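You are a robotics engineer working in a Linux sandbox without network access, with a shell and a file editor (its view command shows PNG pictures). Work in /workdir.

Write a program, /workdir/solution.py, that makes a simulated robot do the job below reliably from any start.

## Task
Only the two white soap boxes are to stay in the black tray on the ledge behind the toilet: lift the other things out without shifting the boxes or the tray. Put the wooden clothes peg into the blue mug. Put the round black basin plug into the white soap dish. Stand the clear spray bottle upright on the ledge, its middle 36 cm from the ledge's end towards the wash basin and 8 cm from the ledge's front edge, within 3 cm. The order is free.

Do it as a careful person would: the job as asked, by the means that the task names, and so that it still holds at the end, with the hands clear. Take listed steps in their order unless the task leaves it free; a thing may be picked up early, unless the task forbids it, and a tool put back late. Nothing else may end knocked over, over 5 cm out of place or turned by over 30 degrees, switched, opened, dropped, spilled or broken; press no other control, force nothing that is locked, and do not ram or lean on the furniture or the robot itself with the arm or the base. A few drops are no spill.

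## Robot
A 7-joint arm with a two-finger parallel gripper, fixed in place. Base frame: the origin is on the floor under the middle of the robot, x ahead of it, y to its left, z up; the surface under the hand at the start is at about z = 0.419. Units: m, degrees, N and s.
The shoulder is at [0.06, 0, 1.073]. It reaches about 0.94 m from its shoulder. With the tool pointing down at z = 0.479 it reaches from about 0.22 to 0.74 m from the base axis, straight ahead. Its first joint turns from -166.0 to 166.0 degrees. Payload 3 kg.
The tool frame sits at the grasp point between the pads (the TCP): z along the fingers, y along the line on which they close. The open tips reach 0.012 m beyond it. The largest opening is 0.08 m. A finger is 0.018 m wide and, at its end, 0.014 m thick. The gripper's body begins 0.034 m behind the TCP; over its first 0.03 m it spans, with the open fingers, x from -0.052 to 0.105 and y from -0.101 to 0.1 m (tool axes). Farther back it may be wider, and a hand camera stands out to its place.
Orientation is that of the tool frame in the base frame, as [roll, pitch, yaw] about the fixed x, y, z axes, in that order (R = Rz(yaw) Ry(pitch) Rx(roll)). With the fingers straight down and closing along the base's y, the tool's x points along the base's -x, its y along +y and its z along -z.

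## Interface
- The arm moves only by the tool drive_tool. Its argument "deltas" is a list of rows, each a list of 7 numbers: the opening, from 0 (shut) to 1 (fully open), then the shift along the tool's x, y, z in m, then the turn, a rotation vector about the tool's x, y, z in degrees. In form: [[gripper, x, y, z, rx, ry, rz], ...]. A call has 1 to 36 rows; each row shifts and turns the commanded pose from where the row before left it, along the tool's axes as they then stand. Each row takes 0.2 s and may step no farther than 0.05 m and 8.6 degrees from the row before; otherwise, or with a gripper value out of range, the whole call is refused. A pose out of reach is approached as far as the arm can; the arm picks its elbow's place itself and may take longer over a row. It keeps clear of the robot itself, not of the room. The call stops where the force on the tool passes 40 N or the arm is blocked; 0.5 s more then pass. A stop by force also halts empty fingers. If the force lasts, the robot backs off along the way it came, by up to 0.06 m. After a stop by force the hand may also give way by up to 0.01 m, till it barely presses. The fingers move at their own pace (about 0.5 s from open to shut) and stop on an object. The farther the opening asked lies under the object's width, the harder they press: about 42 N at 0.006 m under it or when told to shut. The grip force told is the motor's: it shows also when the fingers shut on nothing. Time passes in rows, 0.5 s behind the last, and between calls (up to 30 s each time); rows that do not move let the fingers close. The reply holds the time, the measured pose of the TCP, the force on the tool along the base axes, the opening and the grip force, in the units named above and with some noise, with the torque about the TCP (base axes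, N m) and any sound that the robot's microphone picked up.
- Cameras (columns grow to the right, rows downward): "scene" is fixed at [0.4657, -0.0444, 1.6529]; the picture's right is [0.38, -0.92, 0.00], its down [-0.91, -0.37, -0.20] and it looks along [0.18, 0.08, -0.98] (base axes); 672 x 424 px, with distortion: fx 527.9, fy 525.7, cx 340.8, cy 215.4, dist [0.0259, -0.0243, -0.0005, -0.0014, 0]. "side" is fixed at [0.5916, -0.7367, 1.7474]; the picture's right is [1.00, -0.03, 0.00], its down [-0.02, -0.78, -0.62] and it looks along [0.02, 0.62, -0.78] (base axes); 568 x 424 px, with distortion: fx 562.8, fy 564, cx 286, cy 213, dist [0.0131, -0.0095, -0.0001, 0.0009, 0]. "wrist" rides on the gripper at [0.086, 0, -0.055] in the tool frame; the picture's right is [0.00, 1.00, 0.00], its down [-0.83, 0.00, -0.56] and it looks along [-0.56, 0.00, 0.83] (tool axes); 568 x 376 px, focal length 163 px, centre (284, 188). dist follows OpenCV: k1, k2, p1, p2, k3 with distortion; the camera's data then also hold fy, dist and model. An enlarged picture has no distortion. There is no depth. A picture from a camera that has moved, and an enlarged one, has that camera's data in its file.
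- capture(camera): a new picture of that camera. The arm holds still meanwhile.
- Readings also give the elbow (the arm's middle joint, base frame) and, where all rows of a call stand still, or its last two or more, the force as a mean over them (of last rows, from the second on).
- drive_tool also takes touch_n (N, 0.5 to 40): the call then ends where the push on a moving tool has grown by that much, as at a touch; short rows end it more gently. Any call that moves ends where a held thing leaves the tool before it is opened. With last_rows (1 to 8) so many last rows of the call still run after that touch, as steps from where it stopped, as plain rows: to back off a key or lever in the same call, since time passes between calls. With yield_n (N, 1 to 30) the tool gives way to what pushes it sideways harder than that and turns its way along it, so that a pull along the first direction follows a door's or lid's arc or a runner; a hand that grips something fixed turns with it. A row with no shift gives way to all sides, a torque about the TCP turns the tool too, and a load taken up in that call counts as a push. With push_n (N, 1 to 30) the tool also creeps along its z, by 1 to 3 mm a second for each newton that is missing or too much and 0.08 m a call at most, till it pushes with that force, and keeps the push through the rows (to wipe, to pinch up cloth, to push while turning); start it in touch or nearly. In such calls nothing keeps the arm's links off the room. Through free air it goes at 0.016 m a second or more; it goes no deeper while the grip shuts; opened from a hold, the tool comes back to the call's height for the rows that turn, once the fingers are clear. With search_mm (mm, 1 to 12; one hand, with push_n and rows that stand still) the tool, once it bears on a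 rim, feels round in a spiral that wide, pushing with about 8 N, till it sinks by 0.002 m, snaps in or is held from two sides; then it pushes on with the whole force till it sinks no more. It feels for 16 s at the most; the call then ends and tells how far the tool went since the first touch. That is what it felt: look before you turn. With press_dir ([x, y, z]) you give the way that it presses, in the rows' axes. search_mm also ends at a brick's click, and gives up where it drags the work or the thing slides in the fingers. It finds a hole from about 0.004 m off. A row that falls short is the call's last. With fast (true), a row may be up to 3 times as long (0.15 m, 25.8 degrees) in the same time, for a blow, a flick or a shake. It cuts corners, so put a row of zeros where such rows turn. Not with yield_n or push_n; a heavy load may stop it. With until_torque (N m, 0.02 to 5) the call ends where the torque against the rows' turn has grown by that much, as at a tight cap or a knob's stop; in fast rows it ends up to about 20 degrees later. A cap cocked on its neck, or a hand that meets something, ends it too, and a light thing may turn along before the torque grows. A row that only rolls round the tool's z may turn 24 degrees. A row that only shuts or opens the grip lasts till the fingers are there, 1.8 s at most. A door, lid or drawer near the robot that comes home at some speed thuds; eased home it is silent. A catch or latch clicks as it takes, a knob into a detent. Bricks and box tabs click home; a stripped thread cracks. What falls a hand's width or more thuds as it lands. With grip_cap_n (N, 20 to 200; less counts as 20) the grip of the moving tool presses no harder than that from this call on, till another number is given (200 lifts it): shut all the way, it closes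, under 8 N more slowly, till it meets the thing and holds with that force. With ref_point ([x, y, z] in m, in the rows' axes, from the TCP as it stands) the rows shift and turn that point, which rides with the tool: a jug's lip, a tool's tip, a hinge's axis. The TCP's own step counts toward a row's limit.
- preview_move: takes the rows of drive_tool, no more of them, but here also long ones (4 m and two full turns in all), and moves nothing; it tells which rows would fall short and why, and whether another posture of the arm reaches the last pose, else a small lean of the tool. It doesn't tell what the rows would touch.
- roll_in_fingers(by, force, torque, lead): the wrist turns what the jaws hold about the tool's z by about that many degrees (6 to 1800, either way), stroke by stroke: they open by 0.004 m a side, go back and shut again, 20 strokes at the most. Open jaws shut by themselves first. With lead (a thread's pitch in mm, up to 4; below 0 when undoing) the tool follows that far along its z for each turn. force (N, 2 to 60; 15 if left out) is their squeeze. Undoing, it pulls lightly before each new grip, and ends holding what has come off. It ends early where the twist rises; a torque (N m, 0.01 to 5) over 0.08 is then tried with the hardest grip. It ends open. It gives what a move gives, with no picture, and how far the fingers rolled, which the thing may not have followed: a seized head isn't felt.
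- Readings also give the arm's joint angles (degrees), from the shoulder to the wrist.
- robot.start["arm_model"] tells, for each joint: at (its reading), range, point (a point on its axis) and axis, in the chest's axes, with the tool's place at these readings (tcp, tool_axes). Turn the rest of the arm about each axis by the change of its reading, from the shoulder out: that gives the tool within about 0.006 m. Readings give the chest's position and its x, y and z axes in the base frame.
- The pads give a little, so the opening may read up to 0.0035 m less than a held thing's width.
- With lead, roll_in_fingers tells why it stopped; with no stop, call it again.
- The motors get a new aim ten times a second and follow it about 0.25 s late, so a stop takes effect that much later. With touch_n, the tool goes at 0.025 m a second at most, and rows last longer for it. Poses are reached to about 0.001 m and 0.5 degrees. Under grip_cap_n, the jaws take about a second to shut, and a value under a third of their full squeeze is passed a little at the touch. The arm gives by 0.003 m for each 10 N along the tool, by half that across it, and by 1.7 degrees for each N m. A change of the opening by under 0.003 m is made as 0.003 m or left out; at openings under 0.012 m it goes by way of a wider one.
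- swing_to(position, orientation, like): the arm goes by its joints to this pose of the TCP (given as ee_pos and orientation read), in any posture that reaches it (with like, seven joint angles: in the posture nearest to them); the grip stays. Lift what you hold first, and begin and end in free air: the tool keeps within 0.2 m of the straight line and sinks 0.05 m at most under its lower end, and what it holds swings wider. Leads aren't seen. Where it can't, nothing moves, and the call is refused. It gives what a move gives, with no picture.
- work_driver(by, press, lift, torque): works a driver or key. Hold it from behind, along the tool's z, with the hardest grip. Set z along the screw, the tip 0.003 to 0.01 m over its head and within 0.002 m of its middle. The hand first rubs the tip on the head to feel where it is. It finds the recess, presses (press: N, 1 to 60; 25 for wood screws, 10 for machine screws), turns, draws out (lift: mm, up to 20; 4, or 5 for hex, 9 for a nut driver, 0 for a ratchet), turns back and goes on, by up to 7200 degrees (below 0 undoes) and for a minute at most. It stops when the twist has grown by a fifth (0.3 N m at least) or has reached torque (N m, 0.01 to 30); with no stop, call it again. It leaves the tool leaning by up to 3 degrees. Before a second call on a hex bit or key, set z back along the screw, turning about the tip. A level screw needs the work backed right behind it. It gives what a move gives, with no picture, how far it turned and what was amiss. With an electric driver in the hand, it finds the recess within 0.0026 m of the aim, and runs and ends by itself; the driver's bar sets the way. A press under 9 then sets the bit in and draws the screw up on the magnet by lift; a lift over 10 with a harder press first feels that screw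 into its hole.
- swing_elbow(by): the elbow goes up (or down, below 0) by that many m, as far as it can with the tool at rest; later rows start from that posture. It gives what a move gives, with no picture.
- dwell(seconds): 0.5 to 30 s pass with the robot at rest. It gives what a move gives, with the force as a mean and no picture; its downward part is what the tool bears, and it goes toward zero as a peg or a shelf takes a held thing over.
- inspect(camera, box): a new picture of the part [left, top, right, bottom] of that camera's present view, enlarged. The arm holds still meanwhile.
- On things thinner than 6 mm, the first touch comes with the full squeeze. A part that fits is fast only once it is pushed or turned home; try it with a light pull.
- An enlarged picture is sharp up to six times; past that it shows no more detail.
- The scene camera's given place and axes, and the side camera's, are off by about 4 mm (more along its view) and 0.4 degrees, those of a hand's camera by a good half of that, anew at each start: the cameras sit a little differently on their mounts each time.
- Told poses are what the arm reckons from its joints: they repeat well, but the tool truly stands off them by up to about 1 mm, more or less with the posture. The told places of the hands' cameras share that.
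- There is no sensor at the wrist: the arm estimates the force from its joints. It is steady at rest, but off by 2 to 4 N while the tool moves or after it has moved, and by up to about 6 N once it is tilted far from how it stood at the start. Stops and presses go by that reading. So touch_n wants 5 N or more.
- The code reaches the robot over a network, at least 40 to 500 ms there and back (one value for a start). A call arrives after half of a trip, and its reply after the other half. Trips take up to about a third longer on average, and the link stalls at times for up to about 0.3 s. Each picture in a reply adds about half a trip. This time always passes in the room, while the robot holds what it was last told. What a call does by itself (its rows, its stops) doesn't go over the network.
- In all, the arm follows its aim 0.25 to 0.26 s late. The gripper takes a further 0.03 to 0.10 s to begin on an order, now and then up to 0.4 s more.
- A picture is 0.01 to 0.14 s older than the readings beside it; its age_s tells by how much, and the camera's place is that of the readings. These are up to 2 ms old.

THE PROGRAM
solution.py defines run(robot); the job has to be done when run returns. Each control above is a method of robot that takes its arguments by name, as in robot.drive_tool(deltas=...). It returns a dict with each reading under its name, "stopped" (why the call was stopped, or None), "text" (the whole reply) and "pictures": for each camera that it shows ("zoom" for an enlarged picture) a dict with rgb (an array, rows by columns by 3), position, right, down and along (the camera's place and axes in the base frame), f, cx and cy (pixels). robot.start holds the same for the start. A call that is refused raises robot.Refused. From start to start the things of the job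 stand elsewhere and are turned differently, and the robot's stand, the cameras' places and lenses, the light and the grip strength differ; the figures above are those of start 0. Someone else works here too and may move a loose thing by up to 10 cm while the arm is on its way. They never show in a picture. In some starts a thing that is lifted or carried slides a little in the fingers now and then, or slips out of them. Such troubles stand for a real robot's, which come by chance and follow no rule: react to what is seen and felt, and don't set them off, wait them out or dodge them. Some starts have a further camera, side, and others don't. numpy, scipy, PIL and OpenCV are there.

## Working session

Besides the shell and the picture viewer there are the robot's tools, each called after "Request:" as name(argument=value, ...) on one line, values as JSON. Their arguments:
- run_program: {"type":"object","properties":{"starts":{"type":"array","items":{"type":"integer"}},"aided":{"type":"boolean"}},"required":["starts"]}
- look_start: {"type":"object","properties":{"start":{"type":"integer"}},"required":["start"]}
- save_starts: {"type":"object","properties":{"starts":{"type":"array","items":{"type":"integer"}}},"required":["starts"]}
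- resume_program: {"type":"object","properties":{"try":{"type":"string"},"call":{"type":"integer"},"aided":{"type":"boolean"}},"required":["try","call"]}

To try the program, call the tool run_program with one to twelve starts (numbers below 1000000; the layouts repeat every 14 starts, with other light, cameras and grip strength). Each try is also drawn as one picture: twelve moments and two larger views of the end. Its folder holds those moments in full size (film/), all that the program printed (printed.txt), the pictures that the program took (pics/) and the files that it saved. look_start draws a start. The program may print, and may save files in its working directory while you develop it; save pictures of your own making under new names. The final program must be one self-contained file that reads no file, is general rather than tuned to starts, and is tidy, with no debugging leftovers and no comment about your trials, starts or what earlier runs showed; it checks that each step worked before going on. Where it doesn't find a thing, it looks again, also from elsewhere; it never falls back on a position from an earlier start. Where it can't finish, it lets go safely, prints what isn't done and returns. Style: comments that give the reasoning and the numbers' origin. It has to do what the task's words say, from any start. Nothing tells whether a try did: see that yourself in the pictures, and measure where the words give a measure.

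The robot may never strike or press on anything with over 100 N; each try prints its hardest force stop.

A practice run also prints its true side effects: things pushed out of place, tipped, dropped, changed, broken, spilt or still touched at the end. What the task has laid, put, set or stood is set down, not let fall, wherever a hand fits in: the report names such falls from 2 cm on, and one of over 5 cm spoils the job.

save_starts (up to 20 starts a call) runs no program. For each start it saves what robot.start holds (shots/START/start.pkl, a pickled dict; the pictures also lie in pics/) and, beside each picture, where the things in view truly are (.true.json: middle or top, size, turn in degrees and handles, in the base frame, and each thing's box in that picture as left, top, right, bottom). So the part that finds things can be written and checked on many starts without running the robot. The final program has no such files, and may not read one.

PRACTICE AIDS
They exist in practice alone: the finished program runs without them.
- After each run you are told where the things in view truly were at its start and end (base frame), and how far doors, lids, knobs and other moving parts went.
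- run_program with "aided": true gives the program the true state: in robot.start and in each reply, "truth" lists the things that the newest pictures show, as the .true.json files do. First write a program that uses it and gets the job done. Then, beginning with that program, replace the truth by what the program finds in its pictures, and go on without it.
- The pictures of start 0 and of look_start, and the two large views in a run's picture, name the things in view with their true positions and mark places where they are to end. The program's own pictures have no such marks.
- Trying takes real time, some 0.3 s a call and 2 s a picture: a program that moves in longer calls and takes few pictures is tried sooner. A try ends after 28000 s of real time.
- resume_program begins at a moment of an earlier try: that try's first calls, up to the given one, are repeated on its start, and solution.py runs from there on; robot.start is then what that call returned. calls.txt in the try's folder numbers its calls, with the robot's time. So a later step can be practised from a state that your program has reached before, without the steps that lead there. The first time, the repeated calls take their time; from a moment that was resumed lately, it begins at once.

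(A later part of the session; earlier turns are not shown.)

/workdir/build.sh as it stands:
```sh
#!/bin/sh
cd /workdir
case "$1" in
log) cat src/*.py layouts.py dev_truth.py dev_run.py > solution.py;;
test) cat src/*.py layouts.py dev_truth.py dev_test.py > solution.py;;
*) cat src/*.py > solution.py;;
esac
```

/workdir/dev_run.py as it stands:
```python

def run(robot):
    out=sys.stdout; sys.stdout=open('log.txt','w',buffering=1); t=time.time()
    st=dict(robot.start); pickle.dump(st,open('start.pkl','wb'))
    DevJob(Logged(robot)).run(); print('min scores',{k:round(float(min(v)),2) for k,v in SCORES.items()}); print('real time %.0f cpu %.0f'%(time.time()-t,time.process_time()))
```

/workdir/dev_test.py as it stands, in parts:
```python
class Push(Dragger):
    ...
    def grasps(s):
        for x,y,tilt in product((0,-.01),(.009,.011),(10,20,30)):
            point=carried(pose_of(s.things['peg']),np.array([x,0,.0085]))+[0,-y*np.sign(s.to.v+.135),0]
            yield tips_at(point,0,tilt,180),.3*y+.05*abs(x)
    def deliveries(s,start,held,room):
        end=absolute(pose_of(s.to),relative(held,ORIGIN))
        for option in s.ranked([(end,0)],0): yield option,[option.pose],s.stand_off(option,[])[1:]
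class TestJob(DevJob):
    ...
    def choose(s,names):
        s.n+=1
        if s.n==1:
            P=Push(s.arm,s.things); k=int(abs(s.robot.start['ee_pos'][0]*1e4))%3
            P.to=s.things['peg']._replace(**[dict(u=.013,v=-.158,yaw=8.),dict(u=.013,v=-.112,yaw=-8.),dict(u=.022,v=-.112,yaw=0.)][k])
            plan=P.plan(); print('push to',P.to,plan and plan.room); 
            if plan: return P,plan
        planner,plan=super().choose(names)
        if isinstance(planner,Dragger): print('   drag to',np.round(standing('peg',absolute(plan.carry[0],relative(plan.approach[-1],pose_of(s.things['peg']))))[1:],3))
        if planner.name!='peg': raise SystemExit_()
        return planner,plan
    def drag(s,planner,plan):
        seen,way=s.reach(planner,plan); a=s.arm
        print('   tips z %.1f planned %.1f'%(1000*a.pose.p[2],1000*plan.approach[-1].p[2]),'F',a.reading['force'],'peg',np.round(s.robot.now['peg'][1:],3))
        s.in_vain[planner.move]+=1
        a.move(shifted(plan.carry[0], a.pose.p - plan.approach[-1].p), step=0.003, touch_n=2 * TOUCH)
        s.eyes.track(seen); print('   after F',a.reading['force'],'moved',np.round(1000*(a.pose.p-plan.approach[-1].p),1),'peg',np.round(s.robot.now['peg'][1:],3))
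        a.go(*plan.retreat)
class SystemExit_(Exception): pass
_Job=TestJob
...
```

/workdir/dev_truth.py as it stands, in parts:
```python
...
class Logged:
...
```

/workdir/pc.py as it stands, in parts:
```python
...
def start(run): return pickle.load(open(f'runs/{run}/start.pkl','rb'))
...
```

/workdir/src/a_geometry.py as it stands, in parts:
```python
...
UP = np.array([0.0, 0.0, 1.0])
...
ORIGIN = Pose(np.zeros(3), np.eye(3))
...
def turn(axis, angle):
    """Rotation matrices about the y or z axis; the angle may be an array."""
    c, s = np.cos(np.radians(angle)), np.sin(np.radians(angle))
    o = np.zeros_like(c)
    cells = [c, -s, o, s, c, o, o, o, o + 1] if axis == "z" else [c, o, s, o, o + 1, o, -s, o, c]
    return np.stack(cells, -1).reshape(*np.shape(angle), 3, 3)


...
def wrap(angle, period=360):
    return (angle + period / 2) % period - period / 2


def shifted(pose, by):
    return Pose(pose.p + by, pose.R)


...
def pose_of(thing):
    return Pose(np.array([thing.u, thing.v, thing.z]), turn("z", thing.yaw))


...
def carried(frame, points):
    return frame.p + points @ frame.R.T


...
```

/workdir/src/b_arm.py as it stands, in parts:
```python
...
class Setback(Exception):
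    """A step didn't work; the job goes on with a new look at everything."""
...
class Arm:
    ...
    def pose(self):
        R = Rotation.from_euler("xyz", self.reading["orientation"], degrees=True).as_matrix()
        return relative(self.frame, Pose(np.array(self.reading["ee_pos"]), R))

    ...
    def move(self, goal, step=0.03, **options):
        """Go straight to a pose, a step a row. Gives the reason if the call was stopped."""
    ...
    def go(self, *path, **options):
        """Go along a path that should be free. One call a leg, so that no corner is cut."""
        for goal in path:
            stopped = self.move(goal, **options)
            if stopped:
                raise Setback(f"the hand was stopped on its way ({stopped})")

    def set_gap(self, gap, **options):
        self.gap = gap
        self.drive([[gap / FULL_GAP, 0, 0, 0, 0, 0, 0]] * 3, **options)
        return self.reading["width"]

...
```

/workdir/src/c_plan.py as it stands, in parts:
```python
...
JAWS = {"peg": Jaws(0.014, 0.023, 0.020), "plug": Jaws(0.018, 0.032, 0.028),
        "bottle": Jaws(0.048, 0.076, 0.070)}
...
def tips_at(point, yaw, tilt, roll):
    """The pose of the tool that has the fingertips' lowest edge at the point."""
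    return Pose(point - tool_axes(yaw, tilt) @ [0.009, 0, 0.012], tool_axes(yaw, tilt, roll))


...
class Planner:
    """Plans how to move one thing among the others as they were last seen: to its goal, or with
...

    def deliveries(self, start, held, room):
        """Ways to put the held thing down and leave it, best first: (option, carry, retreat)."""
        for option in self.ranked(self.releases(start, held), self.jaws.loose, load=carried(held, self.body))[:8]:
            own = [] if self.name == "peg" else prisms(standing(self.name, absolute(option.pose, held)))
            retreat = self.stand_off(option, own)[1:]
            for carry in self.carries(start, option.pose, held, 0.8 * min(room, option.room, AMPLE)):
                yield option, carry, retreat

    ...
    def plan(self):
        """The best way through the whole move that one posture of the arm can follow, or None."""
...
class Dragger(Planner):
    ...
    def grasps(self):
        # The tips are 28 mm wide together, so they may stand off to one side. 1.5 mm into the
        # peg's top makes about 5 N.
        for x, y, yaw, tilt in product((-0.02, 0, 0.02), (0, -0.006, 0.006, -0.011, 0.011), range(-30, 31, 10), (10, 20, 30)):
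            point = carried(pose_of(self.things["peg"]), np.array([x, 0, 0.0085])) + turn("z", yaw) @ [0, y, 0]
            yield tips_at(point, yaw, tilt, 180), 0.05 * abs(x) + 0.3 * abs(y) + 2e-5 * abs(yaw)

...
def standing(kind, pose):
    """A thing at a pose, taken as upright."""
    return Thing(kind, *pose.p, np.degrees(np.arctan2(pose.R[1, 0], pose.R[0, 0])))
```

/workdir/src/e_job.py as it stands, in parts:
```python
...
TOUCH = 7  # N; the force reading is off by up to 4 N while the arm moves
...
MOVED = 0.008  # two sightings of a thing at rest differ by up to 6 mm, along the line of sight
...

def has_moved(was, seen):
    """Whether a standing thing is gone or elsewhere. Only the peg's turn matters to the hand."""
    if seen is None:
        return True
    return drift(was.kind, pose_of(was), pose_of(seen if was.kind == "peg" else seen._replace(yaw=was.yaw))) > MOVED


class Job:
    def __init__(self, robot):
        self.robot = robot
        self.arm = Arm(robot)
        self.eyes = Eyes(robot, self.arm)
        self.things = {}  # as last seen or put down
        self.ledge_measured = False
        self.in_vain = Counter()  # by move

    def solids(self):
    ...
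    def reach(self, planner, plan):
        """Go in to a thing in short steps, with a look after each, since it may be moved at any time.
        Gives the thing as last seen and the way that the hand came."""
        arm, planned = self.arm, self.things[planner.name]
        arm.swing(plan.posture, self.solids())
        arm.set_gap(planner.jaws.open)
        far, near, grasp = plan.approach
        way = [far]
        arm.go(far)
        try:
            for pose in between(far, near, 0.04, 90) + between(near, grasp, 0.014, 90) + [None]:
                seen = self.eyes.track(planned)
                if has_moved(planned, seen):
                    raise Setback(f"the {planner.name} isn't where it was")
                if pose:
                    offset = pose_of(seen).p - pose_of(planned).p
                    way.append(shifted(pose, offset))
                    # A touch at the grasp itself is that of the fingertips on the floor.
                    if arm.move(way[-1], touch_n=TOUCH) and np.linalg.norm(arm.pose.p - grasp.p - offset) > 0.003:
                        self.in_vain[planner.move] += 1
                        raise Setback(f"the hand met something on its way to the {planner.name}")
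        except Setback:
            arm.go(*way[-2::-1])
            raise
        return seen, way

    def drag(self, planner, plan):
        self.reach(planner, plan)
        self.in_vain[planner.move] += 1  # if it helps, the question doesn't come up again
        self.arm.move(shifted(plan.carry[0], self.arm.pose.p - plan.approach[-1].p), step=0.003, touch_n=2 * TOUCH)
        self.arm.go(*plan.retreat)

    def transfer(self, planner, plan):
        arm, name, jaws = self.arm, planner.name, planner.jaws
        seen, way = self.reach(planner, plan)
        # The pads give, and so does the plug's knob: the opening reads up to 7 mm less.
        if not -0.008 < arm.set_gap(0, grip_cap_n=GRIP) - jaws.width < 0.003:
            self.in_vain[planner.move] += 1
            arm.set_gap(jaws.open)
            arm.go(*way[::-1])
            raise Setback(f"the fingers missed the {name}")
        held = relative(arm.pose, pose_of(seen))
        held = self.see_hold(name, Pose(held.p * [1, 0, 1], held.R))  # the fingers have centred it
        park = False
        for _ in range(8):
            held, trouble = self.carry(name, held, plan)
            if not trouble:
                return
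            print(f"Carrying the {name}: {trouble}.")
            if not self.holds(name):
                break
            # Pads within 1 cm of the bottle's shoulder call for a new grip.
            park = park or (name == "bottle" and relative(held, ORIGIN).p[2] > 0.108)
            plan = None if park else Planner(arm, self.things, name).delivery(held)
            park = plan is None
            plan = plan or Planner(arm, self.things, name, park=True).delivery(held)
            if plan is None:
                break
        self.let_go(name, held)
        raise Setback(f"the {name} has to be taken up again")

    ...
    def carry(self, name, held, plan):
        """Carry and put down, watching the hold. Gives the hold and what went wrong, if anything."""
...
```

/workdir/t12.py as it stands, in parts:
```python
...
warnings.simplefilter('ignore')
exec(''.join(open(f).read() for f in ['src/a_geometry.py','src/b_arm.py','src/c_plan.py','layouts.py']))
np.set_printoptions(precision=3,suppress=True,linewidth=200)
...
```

```bash
cd /workdir && for d in runs/017_*; do echo == $d; cut -c1-200 $d/log.txt | grep -v survey; done
```

```text
== runs/017_start3
push to Thing(kind='peg', u=0.013, v=-0.112, z=np.float64(0.003999999999999998), yaw=-8.0) 0.0032848702
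  [15] grip 20 N width 0.0000
   tips z 26.9 planned 25.9 F [-1.6, -0.1, 5.1] peg [ 0.033 -0.135  0.004  0.   ]
   after F [1.6, -2.0, 4.0] moved [-19.   19.7   1.3] peg [ 0.015 -0.112  0.004 -8.   ]
[43] Dragger peg room 4.4 (0,10,180) (8,10,180)
   drag to [ 0.009 -0.136  0.004  0.   ]
  [45] grip 21 N width 0.0000
   tips z 27.0 planned 25.9 F [0.8, -0.2, 2.8] peg [ 0.016 -0.112  0.004 -8.   ]
   after F [0.0, 1.4, 2.6] moved [ -2.9 -20.    1.1] peg [ 0.011 -0.135  0.004  0.   ]
[75] Planner peg room 9.1 (-0,45,180) (-10,40,0)
  [93] grip 27 N width 0.0128
  [157 drive_tool t=166.7] TRUTH peg [  0.086  -0.595   0.038 174.   ] -> [ 0.077 -0.605  0.01  79.   ] tcp [ 0.076 -0.593  0.102]
[171] Planner plug room 7.2 (20,20,0) (-25,20,0)
== runs/017_start41
push to Thing(kind='peg', u=0.013, v=-0.112, z=np.float64(0.003999999999999998), yaw=-8.0) 0.0033620037
  [17] grip 25 N width 0.0000
  [30 drive_tool] stopped: stopped in row 1: the force on the tool changed by as much as was aske F [-2.   0.2  1.6]
   tips z 26.8 planned 25.9 F [-2.0, 0.2, 1.6] peg [ 0.033 -0.134  0.004  0.   ]
   after F [-0.4, 1.0, -0.3] moved [-19.2  21.9   1.3] peg [ 0.031 -0.133  0.004 -1.   ]
[45] Dragger peg room 11.1 (0,10,180) (0,10,180)
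   drag to [ 0.016 -0.13   0.004 -0.   ]
  [47] grip 25 N width 0.0000
  [60 drive_tool] stopped: stopped in row 1: the force on the tool changed by as much as was aske F [-0.7  0.8  0.1]
   tips z 26.8 planned 25.9 F [-0.7, 0.8, 0.1] peg [ 0.032 -0.134  0.004 -1.   ]
   after F [-0.5, 1.9, -1.0] moved [-16.3  -1.4   1.2] peg [ 0.031 -0.133  0.004 -1.   ]
[74] Planner plug room 7.2 (20,20,0) (-30,20,0)
```

```bash
cd /workdir && python3 - <<'EOF'
s=open('src/c_plan.py').read()
a=s.index('        # The tips are 28 mm wide together')
b=s.index('    def deliveries(self, start, held, room):\n        peg =')
s=s[:a]+'''        # The tips are 28 mm wide together, so they may stand off to one side. They keep to the half
        # towards the wall, because the tray's front overhangs the ledge.
        peg = self.things["peg"]
        inwards = pose_of(peg._replace(yaw=wrap(peg.yaw, 180)))
        for x, y, yaw, tilt in product((0, 0.01, 0.02), (0, -0.006, 0.006, -0.011, 0.011), range(-30, 31, 10), (10, 20, 30)):
            point = carried(inwards, np.array([x, 0, 0.0095])) + turn("z", yaw) @ [0, y, 0]
            yield tips_at(point, yaw, tilt, 180), 0.05 * x + 0.3 * abs(y) + 2e-5 * abs(yaw)

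'''+s[b:]
open('src/c_plan.py','w').write(s)
s=open('src/e_job.py').read()
a=s.index('    def drag(self, planner, plan):')
b=s.index('    def transfer(self, planner, plan):')
s=s[:a]+'''    def drag(self, planner, plan):
        arm = self.arm
        self.reach(planner, plan)
        self.in_vain[planner.move] += 1  # if it helps, the question doesn't come up again
        arm.move(shifted(arm.pose, -0.0015 * UP))  # the arm gives by that much under 5 N
        arm.move(shifted(plan.carry[0], arm.pose.p - plan.approach[-1].p), step=0.003, touch_n=2 * TOUCH)
        arm.go(*plan.retreat)

'''+s[b:]
open('src/e_job.py','w').write(s)
s=open('dev_test.py').read()
a=s.index('    def drag(s,planner,plan):'); b=s.index('class SystemExit_')
s=s[:a]+'''    def drag(s,planner,plan):
        super().drag(planner,plan); s.robot.capture(camera='wrist'); print('   dragged',np.round(s.robot.now['peg'][1:],3))
'''+s[b:]
s=s.replace('x,0,.0085','x,0,.0095').replace("k=int(abs(s.robot.start['ee_pos'][0]*1e4))%3","k=int(s.robot.start['pictures']['wrist']['rgb'].sum())%3")
open('dev_test.py','w').write(s)
EOF
./build.sh test; (timeout 550 python3 t12.py 0 0 3 13 & timeout 550 python3 t12.py 1 1 9 12; wait) | tr ';' '\n' | grep -E "drag|NO" | tr '\n' ';'
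```

```text
1 (16,-109,-3) drag 3.8->(12,-133,0) 7.5; (15,-111,-8) drag 4.5->(11,-135,0) 6.5; (46,-109,1) drag 3.1->(14,-129,0) 4.1; (15,-111,-8) drag 4.6->(11,-135,-0) 6.5; (12,-112,-8) drag 7.5->(12,-132,-0) 7.5; (7,-152,19) drag 10.5->(15,-136,0) 6.6; (10,-115,-16) drag 5.5->(10,-135,-0) 6.5; (13,-158,8) drag 3.7->(9,-134,0) 9.1; (18,-162,1) drag 3.0->(10,-138,-0) 7.5; (9,-154,12) drag 4.7->(9,-134,0) 9.1; (14,-111,-8) drag 4.8->(10,-135,0) 9.1; (15,-161,8) drag 5.4->(11,-137,0) 9.1; (10,-114,-28) drag 9.3->(14,-134,-0) 9.1; (12,-113,-8) drag 6.6->(12,-133,0) 8.3; (14,-159,8) drag 4.3->(10,-135,0) 9.1; (13,-112,-1) drag 3.7->(9,-136,-0) 9.1; (16,-161,2) drag 3.8->(12,-137,-0) 9.0; (12,-157,8) drag 7.1->(12,-137,0) 8.6; (14,-159,8) drag 4.2->(10,-135,0) 9.1;12 (8,-154,8) drag 7.4->(12,-138,0) 7.0; (11,-113,-2) drag 6.0->(11,-133,0) 8.4; (10,-155,14) drag 6.6->(10,-135,-0) 8.5; (11,-114,-8) drag 6.6->(11,-134,-0) 8.4; (13,-158,8) drag 7.3->(13,-138,0) 6.5; (11,-157,8) drag 6.6->(11,-137,0) 8.5; (13,-112,-8) drag 3.8->(9,-136,0) 8.5; (9,-116,-8) drag 4.8->(9,-136,-0) 8.5; (12,-157,8) drag 7.2->(12,-137,0) 7.6; (13,-111,-8) drag 3.9->(9,-135,0) 8.5; (7,-151,8) drag 6.3->(11,-135,0) 8.5;
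```

Request:
run_program(starts=[41,12,1], aided=true)

```text
start 41: the program ran to its end; ended at 247 s after 171 calls; force stops 0; side effects: none; picture: runs/018_start41/film.png
truly, at the start (base frame, m): clothes peg middle [0.497, 0.372, 0.598], turned 45.0 degrees; mug middle [0.831, 0.127, 0.636], turned 45.0 degrees; plain spray bottle middle [0.499, 0.499, 0.675], turned -65.0 degrees; toilet ledge top [0.759, 0.179, 0.589], turned -45.0 degrees; basin plug middle [0.552, 0.431, 0.608], turned -45.0 degrees; soap dish middle [0.741, 0.178, 0.601], turned 45.0 degrees; flush button middle [0.795, 0.173, 0.998], slid to -0.0 (shut 0.0, open 0.012)
truly, at the end (base frame, m): clothes peg middle [0.835, 0.123, 0.632], turned -158.0 degrees; mug middle [0.831, 0.127, 0.636], turned 45.0 degrees; plain spray bottle middle [0.498, 0.499, 0.675], turned -65.0 degrees; toilet ledge top [0.759, 0.179, 0.589], turned -45.0 degrees; basin plug middle [0.551, 0.431, 0.608], turned -45.0 degrees; soap dish middle [0.741, 0.178, 0.601], turned 45.0 degrees; plain spray head middle [0.496, 0.504, 0.699], turned -65.0 degrees; plain spray trigger middle [0.488, 0.521, 0.767], turned to -0.0 degrees (shut 0.0, open 22.0); soap box middle [0.455, 0.429, 0.61], turned 45.0 degrees; soap box middle [0.549, 0.334, 0.61], turned 45.0 degrees; tray middle [0.513, 0.395, 0.597], turned -45.0 degrees; flush button middle [0.795, 0.173, 0.998], slid to -0.0 (shut 0.0, open 0.012); hand spray trigger middle [0.43, 0.362, 0.465], turned to -0.0 degrees (shut 0.0, open 10.0); hand spray middle [0.4, 0.332, 0.445], turned -45.0 degrees
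truly, parts that move: flush button slides from 0 (shut) to 12 (open) mm: -0 at the start, -0 to -0 on the way, -0 at the end; dispenser key slides from 0 (shut) to 8 (open) mm: -0 at the start, -0 to -0 on the way, -0 at the end; plain spray trigger turns from 0 (shut) to 22 (open) degrees: -0 at the start, -0 to -0 on the way, -0 at the end; beige jaw turns from 0 (shut) to 16 (open) degrees: -0 at the start, -0 to -0 on the way, -0 at the end; hand spray trigger turns from 0 (shut) to 10 (open) degrees: -0 at the start, -0 to -0 on the way, -0 at the end; angle valve knob turns from 0 (shut) to 90 (open) degrees: 90 at the start, 90 to 90 on the way, 90 at the end; toilet lid turns from 0 (shut) to 99 (open) degrees: -0 at the start, -0 to -0 on the way, -0 at the end

start 12: the program ran to its end; ended at 258 s after 176 calls; force stops 0; side effects: none; picture: runs/018_start12/film.png
truly, at the start (base frame, m): clothes peg middle [0.497, 0.372, 0.598], turned 45.0 degrees; mug middle [0.831, 0.128, 0.636], turned 45.0 degrees; plain spray bottle middle [0.498, 0.499, 0.675], turned -65.0 degrees; toilet ledge top [0.759, 0.18, 0.589], turned -45.0 degrees; basin plug middle [0.551, 0.432, 0.608], turned -45.0 degrees; soap dish middle [0.741, 0.178, 0.601], turned 45.0 degrees; plain spray head middle [0.496, 0.504, 0.699], turned -65.0 degrees; plain spray trigger middle [0.488, 0.521, 0.767], turned to -0.0 degrees (shut 0.0, open 22.0); soap box middle [0.454, 0.429, 0.61], turned 45.0 degrees; beige jaw middle [0.49, 0.375, 0.598], turned to -0.0 degrees (shut 0.0, open 16.0); tray middle [0.512, 0.395, 0.597], turned -45.0 degrees
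truly, at the end (base frame, m): clothes peg middle [0.808, 0.126, 0.629], turned -38.0 degrees; mug middle [0.831, 0.128, 0.636], turned 45.0 degrees; plain spray bottle middle [0.498, 0.499, 0.675], turned -65.0 degrees; toilet ledge top [0.759, 0.18, 0.589], turned -45.0 degrees; basin plug middle [0.551, 0.432, 0.608], turned -45.0 degrees; soap dish middle [0.741, 0.178, 0.601], turned 45.0 degrees; plain spray head middle [0.496, 0.504, 0.699], turned -65.0 degrees; plain spray trigger middle [0.488, 0.521, 0.767], turned to -0.0 degrees (shut 0.0, open 22.0); soap box middle [0.454, 0.429, 0.61], turned 45.0 degrees; soap box middle [0.549, 0.335, 0.61], turned 45.0 degrees; tray middle [0.512, 0.395, 0.597], turned -45.0 degrees; flush button middle [0.795, 0.173, 0.998], slid to -0.0 (shut 0.0, open 0.012); hand spray trigger middle [0.429, 0.362, 0.465], turned to -0.0 degrees (shut 0.0, open 10.0); hand spray middle [0.4, 0.333, 0.445], turned -45.0 degrees
truly, parts that move: plain spray trigger turns from 0 (shut) to 22 (open) degrees: -0 at the start, -0 to -0 on the way, -0 at the end; beige jaw turns from 0 (shut) to 16 (open) degrees: -0 at the start, -0 to -0 on the way, -0 at the end; hand spray trigger turns from 0 (shut) to 10 (open) degrees: -0 at the start, -0 to -0 on the way, -0 at the end; flush button slides from 0 (shut) to 12 (open) mm: -0 at the start, -0 to -0 on the way, -0 at the end; dispenser key slides from 0 (shut) to 8 (open) mm: -0 at the start, -0 to -0 on the way, -0 at the end; angle valve knob turns from 0 (shut) to 90 (open) degrees: 90 at the start, 90 to 90 on the way, 90 at the end; toilet lid turns from 0 (shut) to 99 (open) degrees: -0 at the start, -0 to -0 on the way, -0 at the end; toilet seat turns from 0 (shut)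 to 97 (open) degrees: -0 at the start, -0 to -0 on the way, -0 at the end

start 1: the program ran to its end; ended at 279 s after 206 calls; force stops 0; side effects: none; picture: runs/018_start1/film.png
truly, at the start (base frame, m): clothes peg middle [0.356, 0.655, 0.598], turned 45.0 degrees; mug middle [0.692, 0.408, 0.636], turned 45.0 degrees; plain spray bottle middle [0.357, 0.781, 0.675], turned -65.0 degrees; toilet ledge top [0.617, 0.462, 0.589], turned -45.0 degrees; basin plug middle [0.41, 0.714, 0.608], turned -45.0 degrees; soap dish middle [0.602, 0.459, 0.601], turned 45.0 degrees; dispenser lid middle [0.793, 0.304, 0.771], turned -80.0 degrees; flush button middle [0.654, 0.456, 0.998], slid to -0.0 (shut 0.0, open 0.012)
truly, at the end (base frame, m): clothes peg middle [0.666, 0.397, 0.63], turned 13.0 degrees; mug middle [0.692, 0.408, 0.636], turned 45.0 degrees; plain spray bottle middle [0.357, 0.781, 0.675], turned -65.0 degrees; toilet ledge top [0.617, 0.462, 0.589], turned -45.0 degrees; basin plug middle [0.41, 0.714, 0.608], turned -45.0 degrees; soap dish middle [0.602, 0.459, 0.601], turned 45.0 degrees; plain spray head middle [0.354, 0.787, 0.699], turned -65.0 degrees; plain spray trigger middle [0.346, 0.804, 0.767], turned to -0.0 degrees (shut 0.0, open 22.0); soap box middle [0.313, 0.712, 0.61], turned 45.0 degrees; soap box middle [0.408, 0.617, 0.61], turned 45.0 degrees; tray middle [0.371, 0.678, 0.597], turned -45.0 degrees; flush button middle [0.654, 0.456, 0.998], slid to -0.0 (shut 0.0, open 0.012); hand spray trigger middle [0.288, 0.645, 0.465], turned to -0.0 degrees (shut 0.0, open 10.0); hand spray middle [0.259, 0.615, 0.445], turned -45.0 degrees
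truly, parts that move: flush button slides from 0 (shut) to 12 (open) mm: -0 at the start, -0 to -0 on the way, -0 at the end; dispenser key slides from 0 (shut) to 8 (open) mm: -0 at the start, -0 to -0 on the way, -0 at the end; beige jaw turns from 0 (shut) to 16 (open) degrees: -0 at the start, -0 to -0 on the way, -0 at the end; hand spray trigger turns from 0 (shut) to 10 (open) degrees: -0 at the start, -0 to -0 on the way, -0 at the end; plain spray trigger turns from 0 (shut) to 22 (open) degrees: -0 at the start, -0 to -0 on the way, -0 at the end; angle valve knob turns from 0 (shut) to 90 (open) degrees: 90 at the start, 90 to 90 on the way, 90 at the end; toilet lid turns from 0 (shut) to 99 (open) degrees: -0 at the start, -0 to -0 on the way, -0 at the end; toilet seat turns from 0 (shut) to 97 (open) degrees: -0 at the start, -0 to -0 on the way, -0 at the end
```

```bash
cd /workdir && for d in runs/018_*; do echo == $d; cut -c1-150 $d/log.txt | grep -v -E "survey|grip"; done
```

```text
== runs/018_start1
push to Thing(kind='peg', u=0.013, v=-0.158, z=np.float64(0.003999999999999998), yaw=8.0) 0.003456017
  [27 drive_tool] stopped: stopped in row 1: the force on the tool changed by as much as was aske F [ 0.7 -0.4  0.9]
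   dragged [ 0.015 -0.158  0.004  5.   ]
[43] Dragger peg room 5.3 (-10,20,180) (-15,20,180)
   drag to [ 0.011 -0.138  0.004  0.   ]
  [58 drive_tool] stopped: stopped in row 1: the force on the tool changed by as much as was aske F [ 2.5 -1.1  1. ]
   dragged [ 0.011 -0.139  0.004  1.   ]
[73] Planner peg room 7.2 (1,50,180) (-20,25,0)
  [94 drive_tool] stopped: stopped in row 2: the held thing left the tool; the commanded pose is  F [ 0.1  1.  -1.3]
Carrying the peg: it slipped out.
Setback: the peg has to be taken up again.
[107] Planner peg room 8.1 (4,35,180) (-10,45,-0)
Carrying the peg: it slid in the fingers.
  [191 drive_tool t=257.2] TRUTH peg [  0.084  -0.553   0.038 170.   ] -> [  0.071  -0.537   0.007 -32.   ] tcp [ 0.076 -0.551  0.102]
[206] Planner plug room 7.2 (20,20,0) (-30,20,-0)
== runs/018_start12
push to Thing(kind='peg', u=0.013, v=-0.158, z=np.float64(0.0039999999999999975), yaw=8.0) 0.0030695205
  [31 drive_tool] stopped: stopped in row 1: the force on the tool changed by as much as was aske F [-0.5  0.8  0.4]
   dragged [ 0.03  -0.158  0.004  5.   ]
[48] Dragger peg room 6.0 (-10,20,180) (-15,20,180)
   drag to [ 0.01  -0.138  0.004  0.   ]
   dragged [ 0.011 -0.139  0.004  0.   ]
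[79] Planner peg room 7.8 (0,25,180) (-10,50,-0)
Carrying the peg: it slid in the fingers.
  [163 drive_tool t=238.7] TRUTH peg [  0.083  -0.551   0.044 172.   ] -> [  0.08   -0.533   0.007 -81.   ] tcp [ 0.076 -0.549  0.109]
[176] Planner plug room 7.2 (20,20,0) (-30,20,0)
== runs/018_start41
push to Thing(kind='peg', u=0.013, v=-0.112, z=np.float64(0.003999999999999999), yaw=-8.0) 0.0032459297
   dragged [ 0.016 -0.112  0.004 -7.   ]
[46] Dragger peg room 6.4 (10,20,180) (17,20,180)
   drag to [ 0.009 -0.129  0.004  0.   ]
   dragged [ 0.011 -0.131  0.004 -1.   ]
[76] Planner peg room 7.5 (-0,25,180) (-10,50,-0)
  [157 drive_tool t=225.4] TRUTH peg [  0.084  -0.548   0.039 169.   ] -> [  0.093  -0.557   0.007 157.   ] tcp [ 0.079 -0.548  0.102]
[171] Planner plug room 7.2 (20,20,0) (-30,20,0)
```

```bash
cd /workdir && cp dev_test.py dev_test_drag.py && cat > dev_test.py <<'EOF'

ONCE=set()
def once(k):
    if k in ONCE: return False
    ONCE.add(k); print('  TEST',k); return True
def run(robot):
    global spot_ledge,find_things
    out=sys.stdout; sys.stdout=open('log.txt','w',buffering=1); pickle.dump(dict(robot.start),open('start.pkl','wb'))
    L=Logged(robot); A=abs(standing('',L.frame).yaw)<10
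    if A:
        sl,ft,dl=spot_ledge,find_things,Planner.delivery
        spot_ledge=lambda s:(0,ORIGIN) if once('no ledge') or once('no ledge 2') else sl(s)
        find_things=lambda v:{k:t for k,t in ft(v).items() if k!='dish'} if once('no dish') or once('no dish 2') else ft(v)
        Planner.delivery=lambda s,h: None if s.name=='bottle' and not s.park and once('park') else dl(s,h)
    class T(DevJob):
        def choose(s,names):
            if A and names[0]=='peg' and once('mug off'): m=s.things['mug']; s.things['mug']=m._replace(u=m.u-.025)
            if A and names[0]=='plug' and once('dish off'): m=s.things['dish']; s.things['dish']=m._replace(v=m.v+.065)
            return super().choose(names)
        def holds(s,name):
            v=s.arm.pose.p[1]
            if not A and v<{'peg':-.2,'plug':-.265,'bottle':-.2}[name] and once('drop '+name): s.arm.set_gap(JAWS[name].loose); s.arm.set_gap(0)
            return super().holds(name)
        def see_hold(s,name,held):
            h=super().see_hold(name,held)
            return shifted(h,[.0045,0,0]) if A and name=='bottle' and s.arm.pose.p[1]<-.2 and once('slide') else h
    T(L).run()
EOF
./build.sh test; python3 -c "import solution"
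```

```text
(no output)
```

Request:
run_program(starts=[0,1], aided=true)

```text
start 0: the program ran to its end; ended at 465 s after 366 calls; force stops 0; side effects: none; picture: runs/019_start0/film.png
truly, at the start (base frame, m): clothes peg middle [0.665, 0.211, 0.598], turned 0.0 degrees; mug middle [0.728, -0.199, 0.636], turned 0.0 degrees; plain spray bottle middle [0.755, 0.3, 0.675], turned -110.0 degrees; toilet ledge top [0.713, -0.11, 0.589], turned -90.0 degrees; basin plug middle [0.745, 0.215, 0.608], turned -90.0 degrees; soap dish middle [0.7, -0.099, 0.601], turned 0.0 degrees; flush button middle [0.735, -0.14, 0.998], slid to -0.0 (shut 0.0, open 0.012)
truly, at the end (base frame, m): clothes peg middle [0.722, -0.199, 0.629], turned 160.0 degrees; mug middle [0.728, -0.199, 0.636], turned 0.0 degrees; plain spray bottle middle [0.712, -0.012, 0.671], turned -84.0 degrees; toilet ledge top [0.713, -0.11, 0.589], turned -90.0 degrees; basin plug middle [0.699, -0.101, 0.613], turned -140.0 degrees; soap dish middle [0.7, -0.099, 0.601], turned 0.0 degrees; plain spray trigger middle [0.709, 0.013, 0.763], turned to -0.0 degrees (shut 0.0, open 22.0); plain spray head middle [0.711, -0.006, 0.695], turned -84.0 degrees; soap box middle [0.675, 0.282, 0.61], turned 0.0 degrees; soap box middle [0.675, 0.148, 0.61], turned 0.0 degrees; tray middle [0.692, 0.217, 0.597], turned -90.0 degrees; flush button middle [0.735, -0.14, 0.998], slid to -0.0 (shut 0.0, open 0.012); hand spray middle [0.568, 0.252, 0.445], turned -90.0 degrees
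truly, parts that move: flush button slides from 0 (shut) to 12 (open) mm: -0 at the start, -0 to -0 on the way, -0 at the end; dispenser key slides from 0 (shut) to 8 (open) mm: -0 at the start, -0 to -0 on the way, -0 at the end; beige jaw turns from 0 (shut) to 16 (open) degrees: -0 at the start, -0 to -0 on the way, -0 at the end; plain spray trigger turns from 0 (shut) to 22 (open) degrees: -0 at the start, -0 to -0 on the way, -0 at the end; angle valve knob turns from 0 (shut) to 90 (open) degrees: 90 at the start, 90 to 90 on the way, 90 at the end; toilet lid turns from 0 (shut) to 99 (open) degrees: -0 at the start, -0 to -0 on the way, -0 at the end; toilet seat turns from 0 (shut) to 97 (open) degrees: -0 at the start, -0 to -0 on the way, -0 at the end

start 1: the program ran to its end; ended at 838 s after 569 calls; force stops 0; side effects: none; picture: runs/019_start1/film.png
truly, at the start (base frame, m): clothes peg middle [0.356, 0.655, 0.598], turned 45.0 degrees; mug middle [0.692, 0.408, 0.636], turned 45.0 degrees; plain spray bottle middle [0.357, 0.781, 0.675], turned -65.0 degrees; toilet ledge top [0.617, 0.462, 0.589], turned -45.0 degrees; basin plug middle [0.41, 0.714, 0.608], turned -45.0 degrees; soap dish middle [0.602, 0.459, 0.601], turned 45.0 degrees; dispenser lid middle [0.793, 0.304, 0.771], turned -80.0 degrees; flush button middle [0.654, 0.456, 0.998], slid to -0.0 (shut 0.0, open 0.012)
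truly, at the end (base frame, m): clothes peg middle [0.471, 0.663, 0.598], turned 6.0 degrees; mug middle [0.692, 0.408, 0.636], turned 45.0 degrees; plain spray bottle middle [0.548, 0.532, 0.671], turned -73.0 degrees; toilet ledge top [0.617, 0.462, 0.589], turned -45.0 degrees; basin plug middle [0.483, 0.58, 0.61], turned -72.0 degrees; soap dish middle [0.602, 0.459, 0.601], turned 45.0 degrees; soap box middle [0.408, 0.619, 0.61], turned 45.0 degrees; plain spray trigger middle [0.54, 0.556, 0.763], turned to -0.0 degrees (shut 0.0, open 22.0); plain spray head middle [0.546, 0.538, 0.695], turned -73.0 degrees; beige jaw middle [0.466, 0.67, 0.598], turned to -0.0 degrees (shut 0.0, open 16.0); tray middle [0.371, 0.68, 0.597], turned -45.0 degrees; soap box middle [0.313, 0.713, 0.61], turned 45.0 degrees; hand spray trigger middle [0.288, 0.645, 0.465], turned to -0.0 degrees (shut 0.0, open 10.0); hand spray middle [0.259, 0.615, 0.445], turned -45.0 degrees; flush button middle [0.654, 0.456, 0.998], slid to -0.0 (shut 0.0, open 0.012); dispenser key middle [0.747, 0.296, 0.639], slid to -0.0 (shut 0.0, open 0.008)
truly, parts that move: flush button slides from 0 (shut) to 12 (open) mm: -0 at the start, -0 to -0 on the way, -0 at the end; dispenser key slides from 0 (shut) to 8 (open) mm: -0 at the start, -0 to -0 on the way, -0 at the end; beige jaw turns from 0 (shut) to 16 (open) degrees: -0 at the start, -0 to -0 on the way, -0 at the end; hand spray trigger turns from 0 (shut) to 10 (open) degrees: -0 at the start, -0 to -0 on the way, -0 at the end; plain spray trigger turns from 0 (shut) to 22 (open) degrees: -0 at the start, -0 to -0 on the way, -0 at the end; angle valve knob turns from 0 (shut) to 90 (open) degrees: 90 at the start, 90 to 90 on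 the way, 90 at the end; toilet lid turns from 0 (shut) to 99 (open) degrees: -0 at the start, -0 to -0 on the way, -0 at the end; toilet seat turns from 0 (shut) to 97 (open) degrees: -0 at the start, -0 to -0 on the way, -0 at the end
```

```bash
cd /workdir && for d in runs/019_*; do echo == $d; cut -c1-150 $d/log.txt | grep -v -E "grip" | sed 's/ frame.*//'; done
```

```text
== runs/019_start0
  TEST no ledge
  TEST no ledge 2
  TEST no dish
  TEST no dish 2
[34] survey 
  TEST mug off
[34] Planner peg room 6.7 (0,55,180) (-10,15,0)
Carrying the peg: the mug isn't where it was.
  [124 drive_tool t=182.8] TRUTH peg [  0.081  -0.551   0.019 158.   ] -> [  0.088  -0.553   0.007 160.   ] tcp [ 0.081 -0.55   0.089]
[138] survey 
  TEST dish off
[138] Planner plug room 7.2 (20,20,0) (0,20,-0)
Carrying the plug: the dish isn't where it was.
Carrying the plug: the dish isn't where it was.
  [200 drive_tool] stopped: stopped in row 7: the force on the tool changed by as much as was aske F [1.4 0.8 0.2]
[215] survey 
[215] Planner bottle room 8.6 (-25,80,180) (-10,80,180)
Carrying the bottle: it slid in the fingers.
  TEST park
Carrying the bottle: it slid in the fingers.
[278] survey 
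[278] Planner bottle room 9.9 (5,85,180) (5,85,180)
  TEST slide
Carrying the bottle: it slid in the fingers.
Carrying the bottle: it slid in the fingers.
  [353 drive_tool] stopped: stopped in row 3: the force on the tool changed by as much as was aske F [1.2 2.2 1.3]
[366] survey 
Done: only the soap boxes are left in the tray.
== runs/019_start1
[12] survey 
[12] Planner peg room 6.7 (-0,55,180) (-20,15,0)
  [20 drive_tool t=41.3] TRUTH peg [ 0.032 -0.135  0.004  0.   ] -> [ 0.009 -0.154  0.004 -7.   ] tcp [-0.044 -0.135  0.051]
Setback: the peg isn't where it was.
[33] survey 
[33] Planner peg room 3.9 (-7,45,180) (-10,40,0)
  [57 drive_tool] stopped: stopped in row 2: the held thing left the tool; the commanded pose is  F [ 2.3 -0.3 -0.7]
Carrying the peg: it slipped out.
Setback: the peg has to be taken up again.
[69] survey 
[69] Planner plug room 7.2 (20,20,0) (-30,20,-0)
  TEST drop plug
  [103 drive_tool t=162.0] TRUTH plug [ 0.068 -0.278  0.053  0.   ] -> [ 0.067 -0.282 -0.007  0.   ] tcp [ 0.067 -0.277  0.08 ]
Carrying the plug: it slipped out.
Setback: the plug has to be taken up again.
[120] survey 
[120] Planner plug room 6.0 (60,30,-0) (-25,30,0)
  [136 drive_tool] stopped: stopped in row 1: the force on the tool changed by as much as was aske F [2.4 0.7 0.8]
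  [136 drive_tool t=217.4] TRUTH bottle [ 0.122 -0.051  0.004 70.   ] -> [ 0.122 -0.048  0.004 70.   ] tcp [ 0.069 -0.286  0.033]
Setback: the hand met something on its way to the plug.
[151] survey 
[151] Planner bottle room 8.0 (5,80,180) (-10,80,180)
Carrying the bottle: it slid in the fingers.
Carrying the bottle: it slid in the fingers.
  TEST drop bottle
  [204 drive_tool t=300.7] TRUTH bottle [ 0.123 -0.205  0.018 70.   ] -> [ 0.122 -0.204  0.004 70.   ] tcp [ 0.122 -0.204  0.115]
Carrying the bottle: it slid in the fingers.
  [217 drive_tool] stopped: stopped in row 3: the force on the tool changed by as much as was aske F [0.3 0.8 1.1]
[230] survey 
[230] Planner bottle room 8.0 (0,80,180) (-10,80,180)
  [286 drive_tool] stopped: stopped in row 1: the force on the tool changed by as much as was aske F [1.6 0.7 0.3]
[299] survey 
[299] Dragger peg room 2.9 (0,20,180) (10,20,180)
  [314 drive_tool] stopped: stopped in row 1: the force on the tool changed by as much as was aske F [ 1.3 -1.   2. ]
Setback: the hand met something on its way to the peg.
[329] survey 
[329] Planner peg room 2.1 (-2,45,180) (-20,20,-0)
  TEST drop peg
  [370 drive_tool t=519.6] TRUTH peg [  0.112  -0.211   0.086 -21.   ] -> [  0.121  -0.212   0.004 -39.   ] tcp [ 0.09  -0.204  0.11 ]
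Carrying the peg: it slipped out.
Setback: the peg has to be taken up again.
[384] survey 
[384] Planner plug room 5.6 (-50,15,0) (65,15,0)
Setback: the plug isn't where it was.
[417] survey 
[417] Planner plug room 5.8 (-50,15,0) (65,15,0)
Setback: the plug isn't where it was.
[448] survey 
[448] Planner plug room 5.7 (-50,15,0) (65,15,0)
Setback: the plug isn't where it was.
[482] survey 
[482] Planner plug room 5.4 (-55,15,0) (65,15,0)
Setback: the plug isn't where it was.
[516] survey 
[516] Planner plug room 5.7 (-50,15,0) (65,15,0)
Setback: the plug isn't where it was.
[550] survey 
[550] Planner plug room 5.6 (-55,15,0) (65,15,0)
Setback: the plug isn't where it was.
Not done: the peg isn't seen in the mug; the plug isn't seen in the soap dish.
```

```bash
cd /workdir && python3 - <<'EOF'
s=open('src/e_job.py').read()
s=s.replace('''def has_moved(was, seen):''','''def has_moved(was, seen, slack=MOVED):''')
s=s.replace('''seen._replace(yaw=was.yaw))) > MOVED''','''seen._replace(yaw=was.yaw))) > slack''')
s=s.replace('''        self.in_vain = Counter()  # by move
''','''        self.in_vain = Counter()  # by move: how often it came to nothing
        self.astray = Counter()  # by thing: how often the near look belied the one from above
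''')
s=s.replace('''                if has_moved(planned, seen):
''','''                # A thing that has fallen onto a rim lies higher than is reckoned, and then the looks
                # never agree. So the near one is trusted more each time.
                if has_moved(planned, seen, MOVED * (1 + self.astray[planner.name])):
                    self.astray[planner.name] += 1
''')
s=s.replace('''                    # A touch at the grasp itself is that of the fingertips on the floor.
                    if arm.move(way[-1], touch_n=TOUCH) and np.linalg.norm(arm.pose.p - grasp.p - offset) > 0.003:
                        self.in_vain[planner.move] += 1
                        raise Setback(f"the hand met something on its way to the {planner.name}")
''','''                    if arm.move(way[-1], touch_n=TOUCH):
                        # Within a pad's height of the grasp, the tips have met the floor or the thing.
                        if np.linalg.norm(arm.pose.p - grasp.p - offset) < 0.012:
                            break
                        self.in_vain[planner.move] += 1
                        raise Setback(f"the hand met something on its way to the {planner.name}")
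''')
open('src/e_job.py','w').write(s)
EOF
cp dev_test.py dev_test_faults.py
./build.sh log; python3 -c "import solution"
```

```text
(no output)
```

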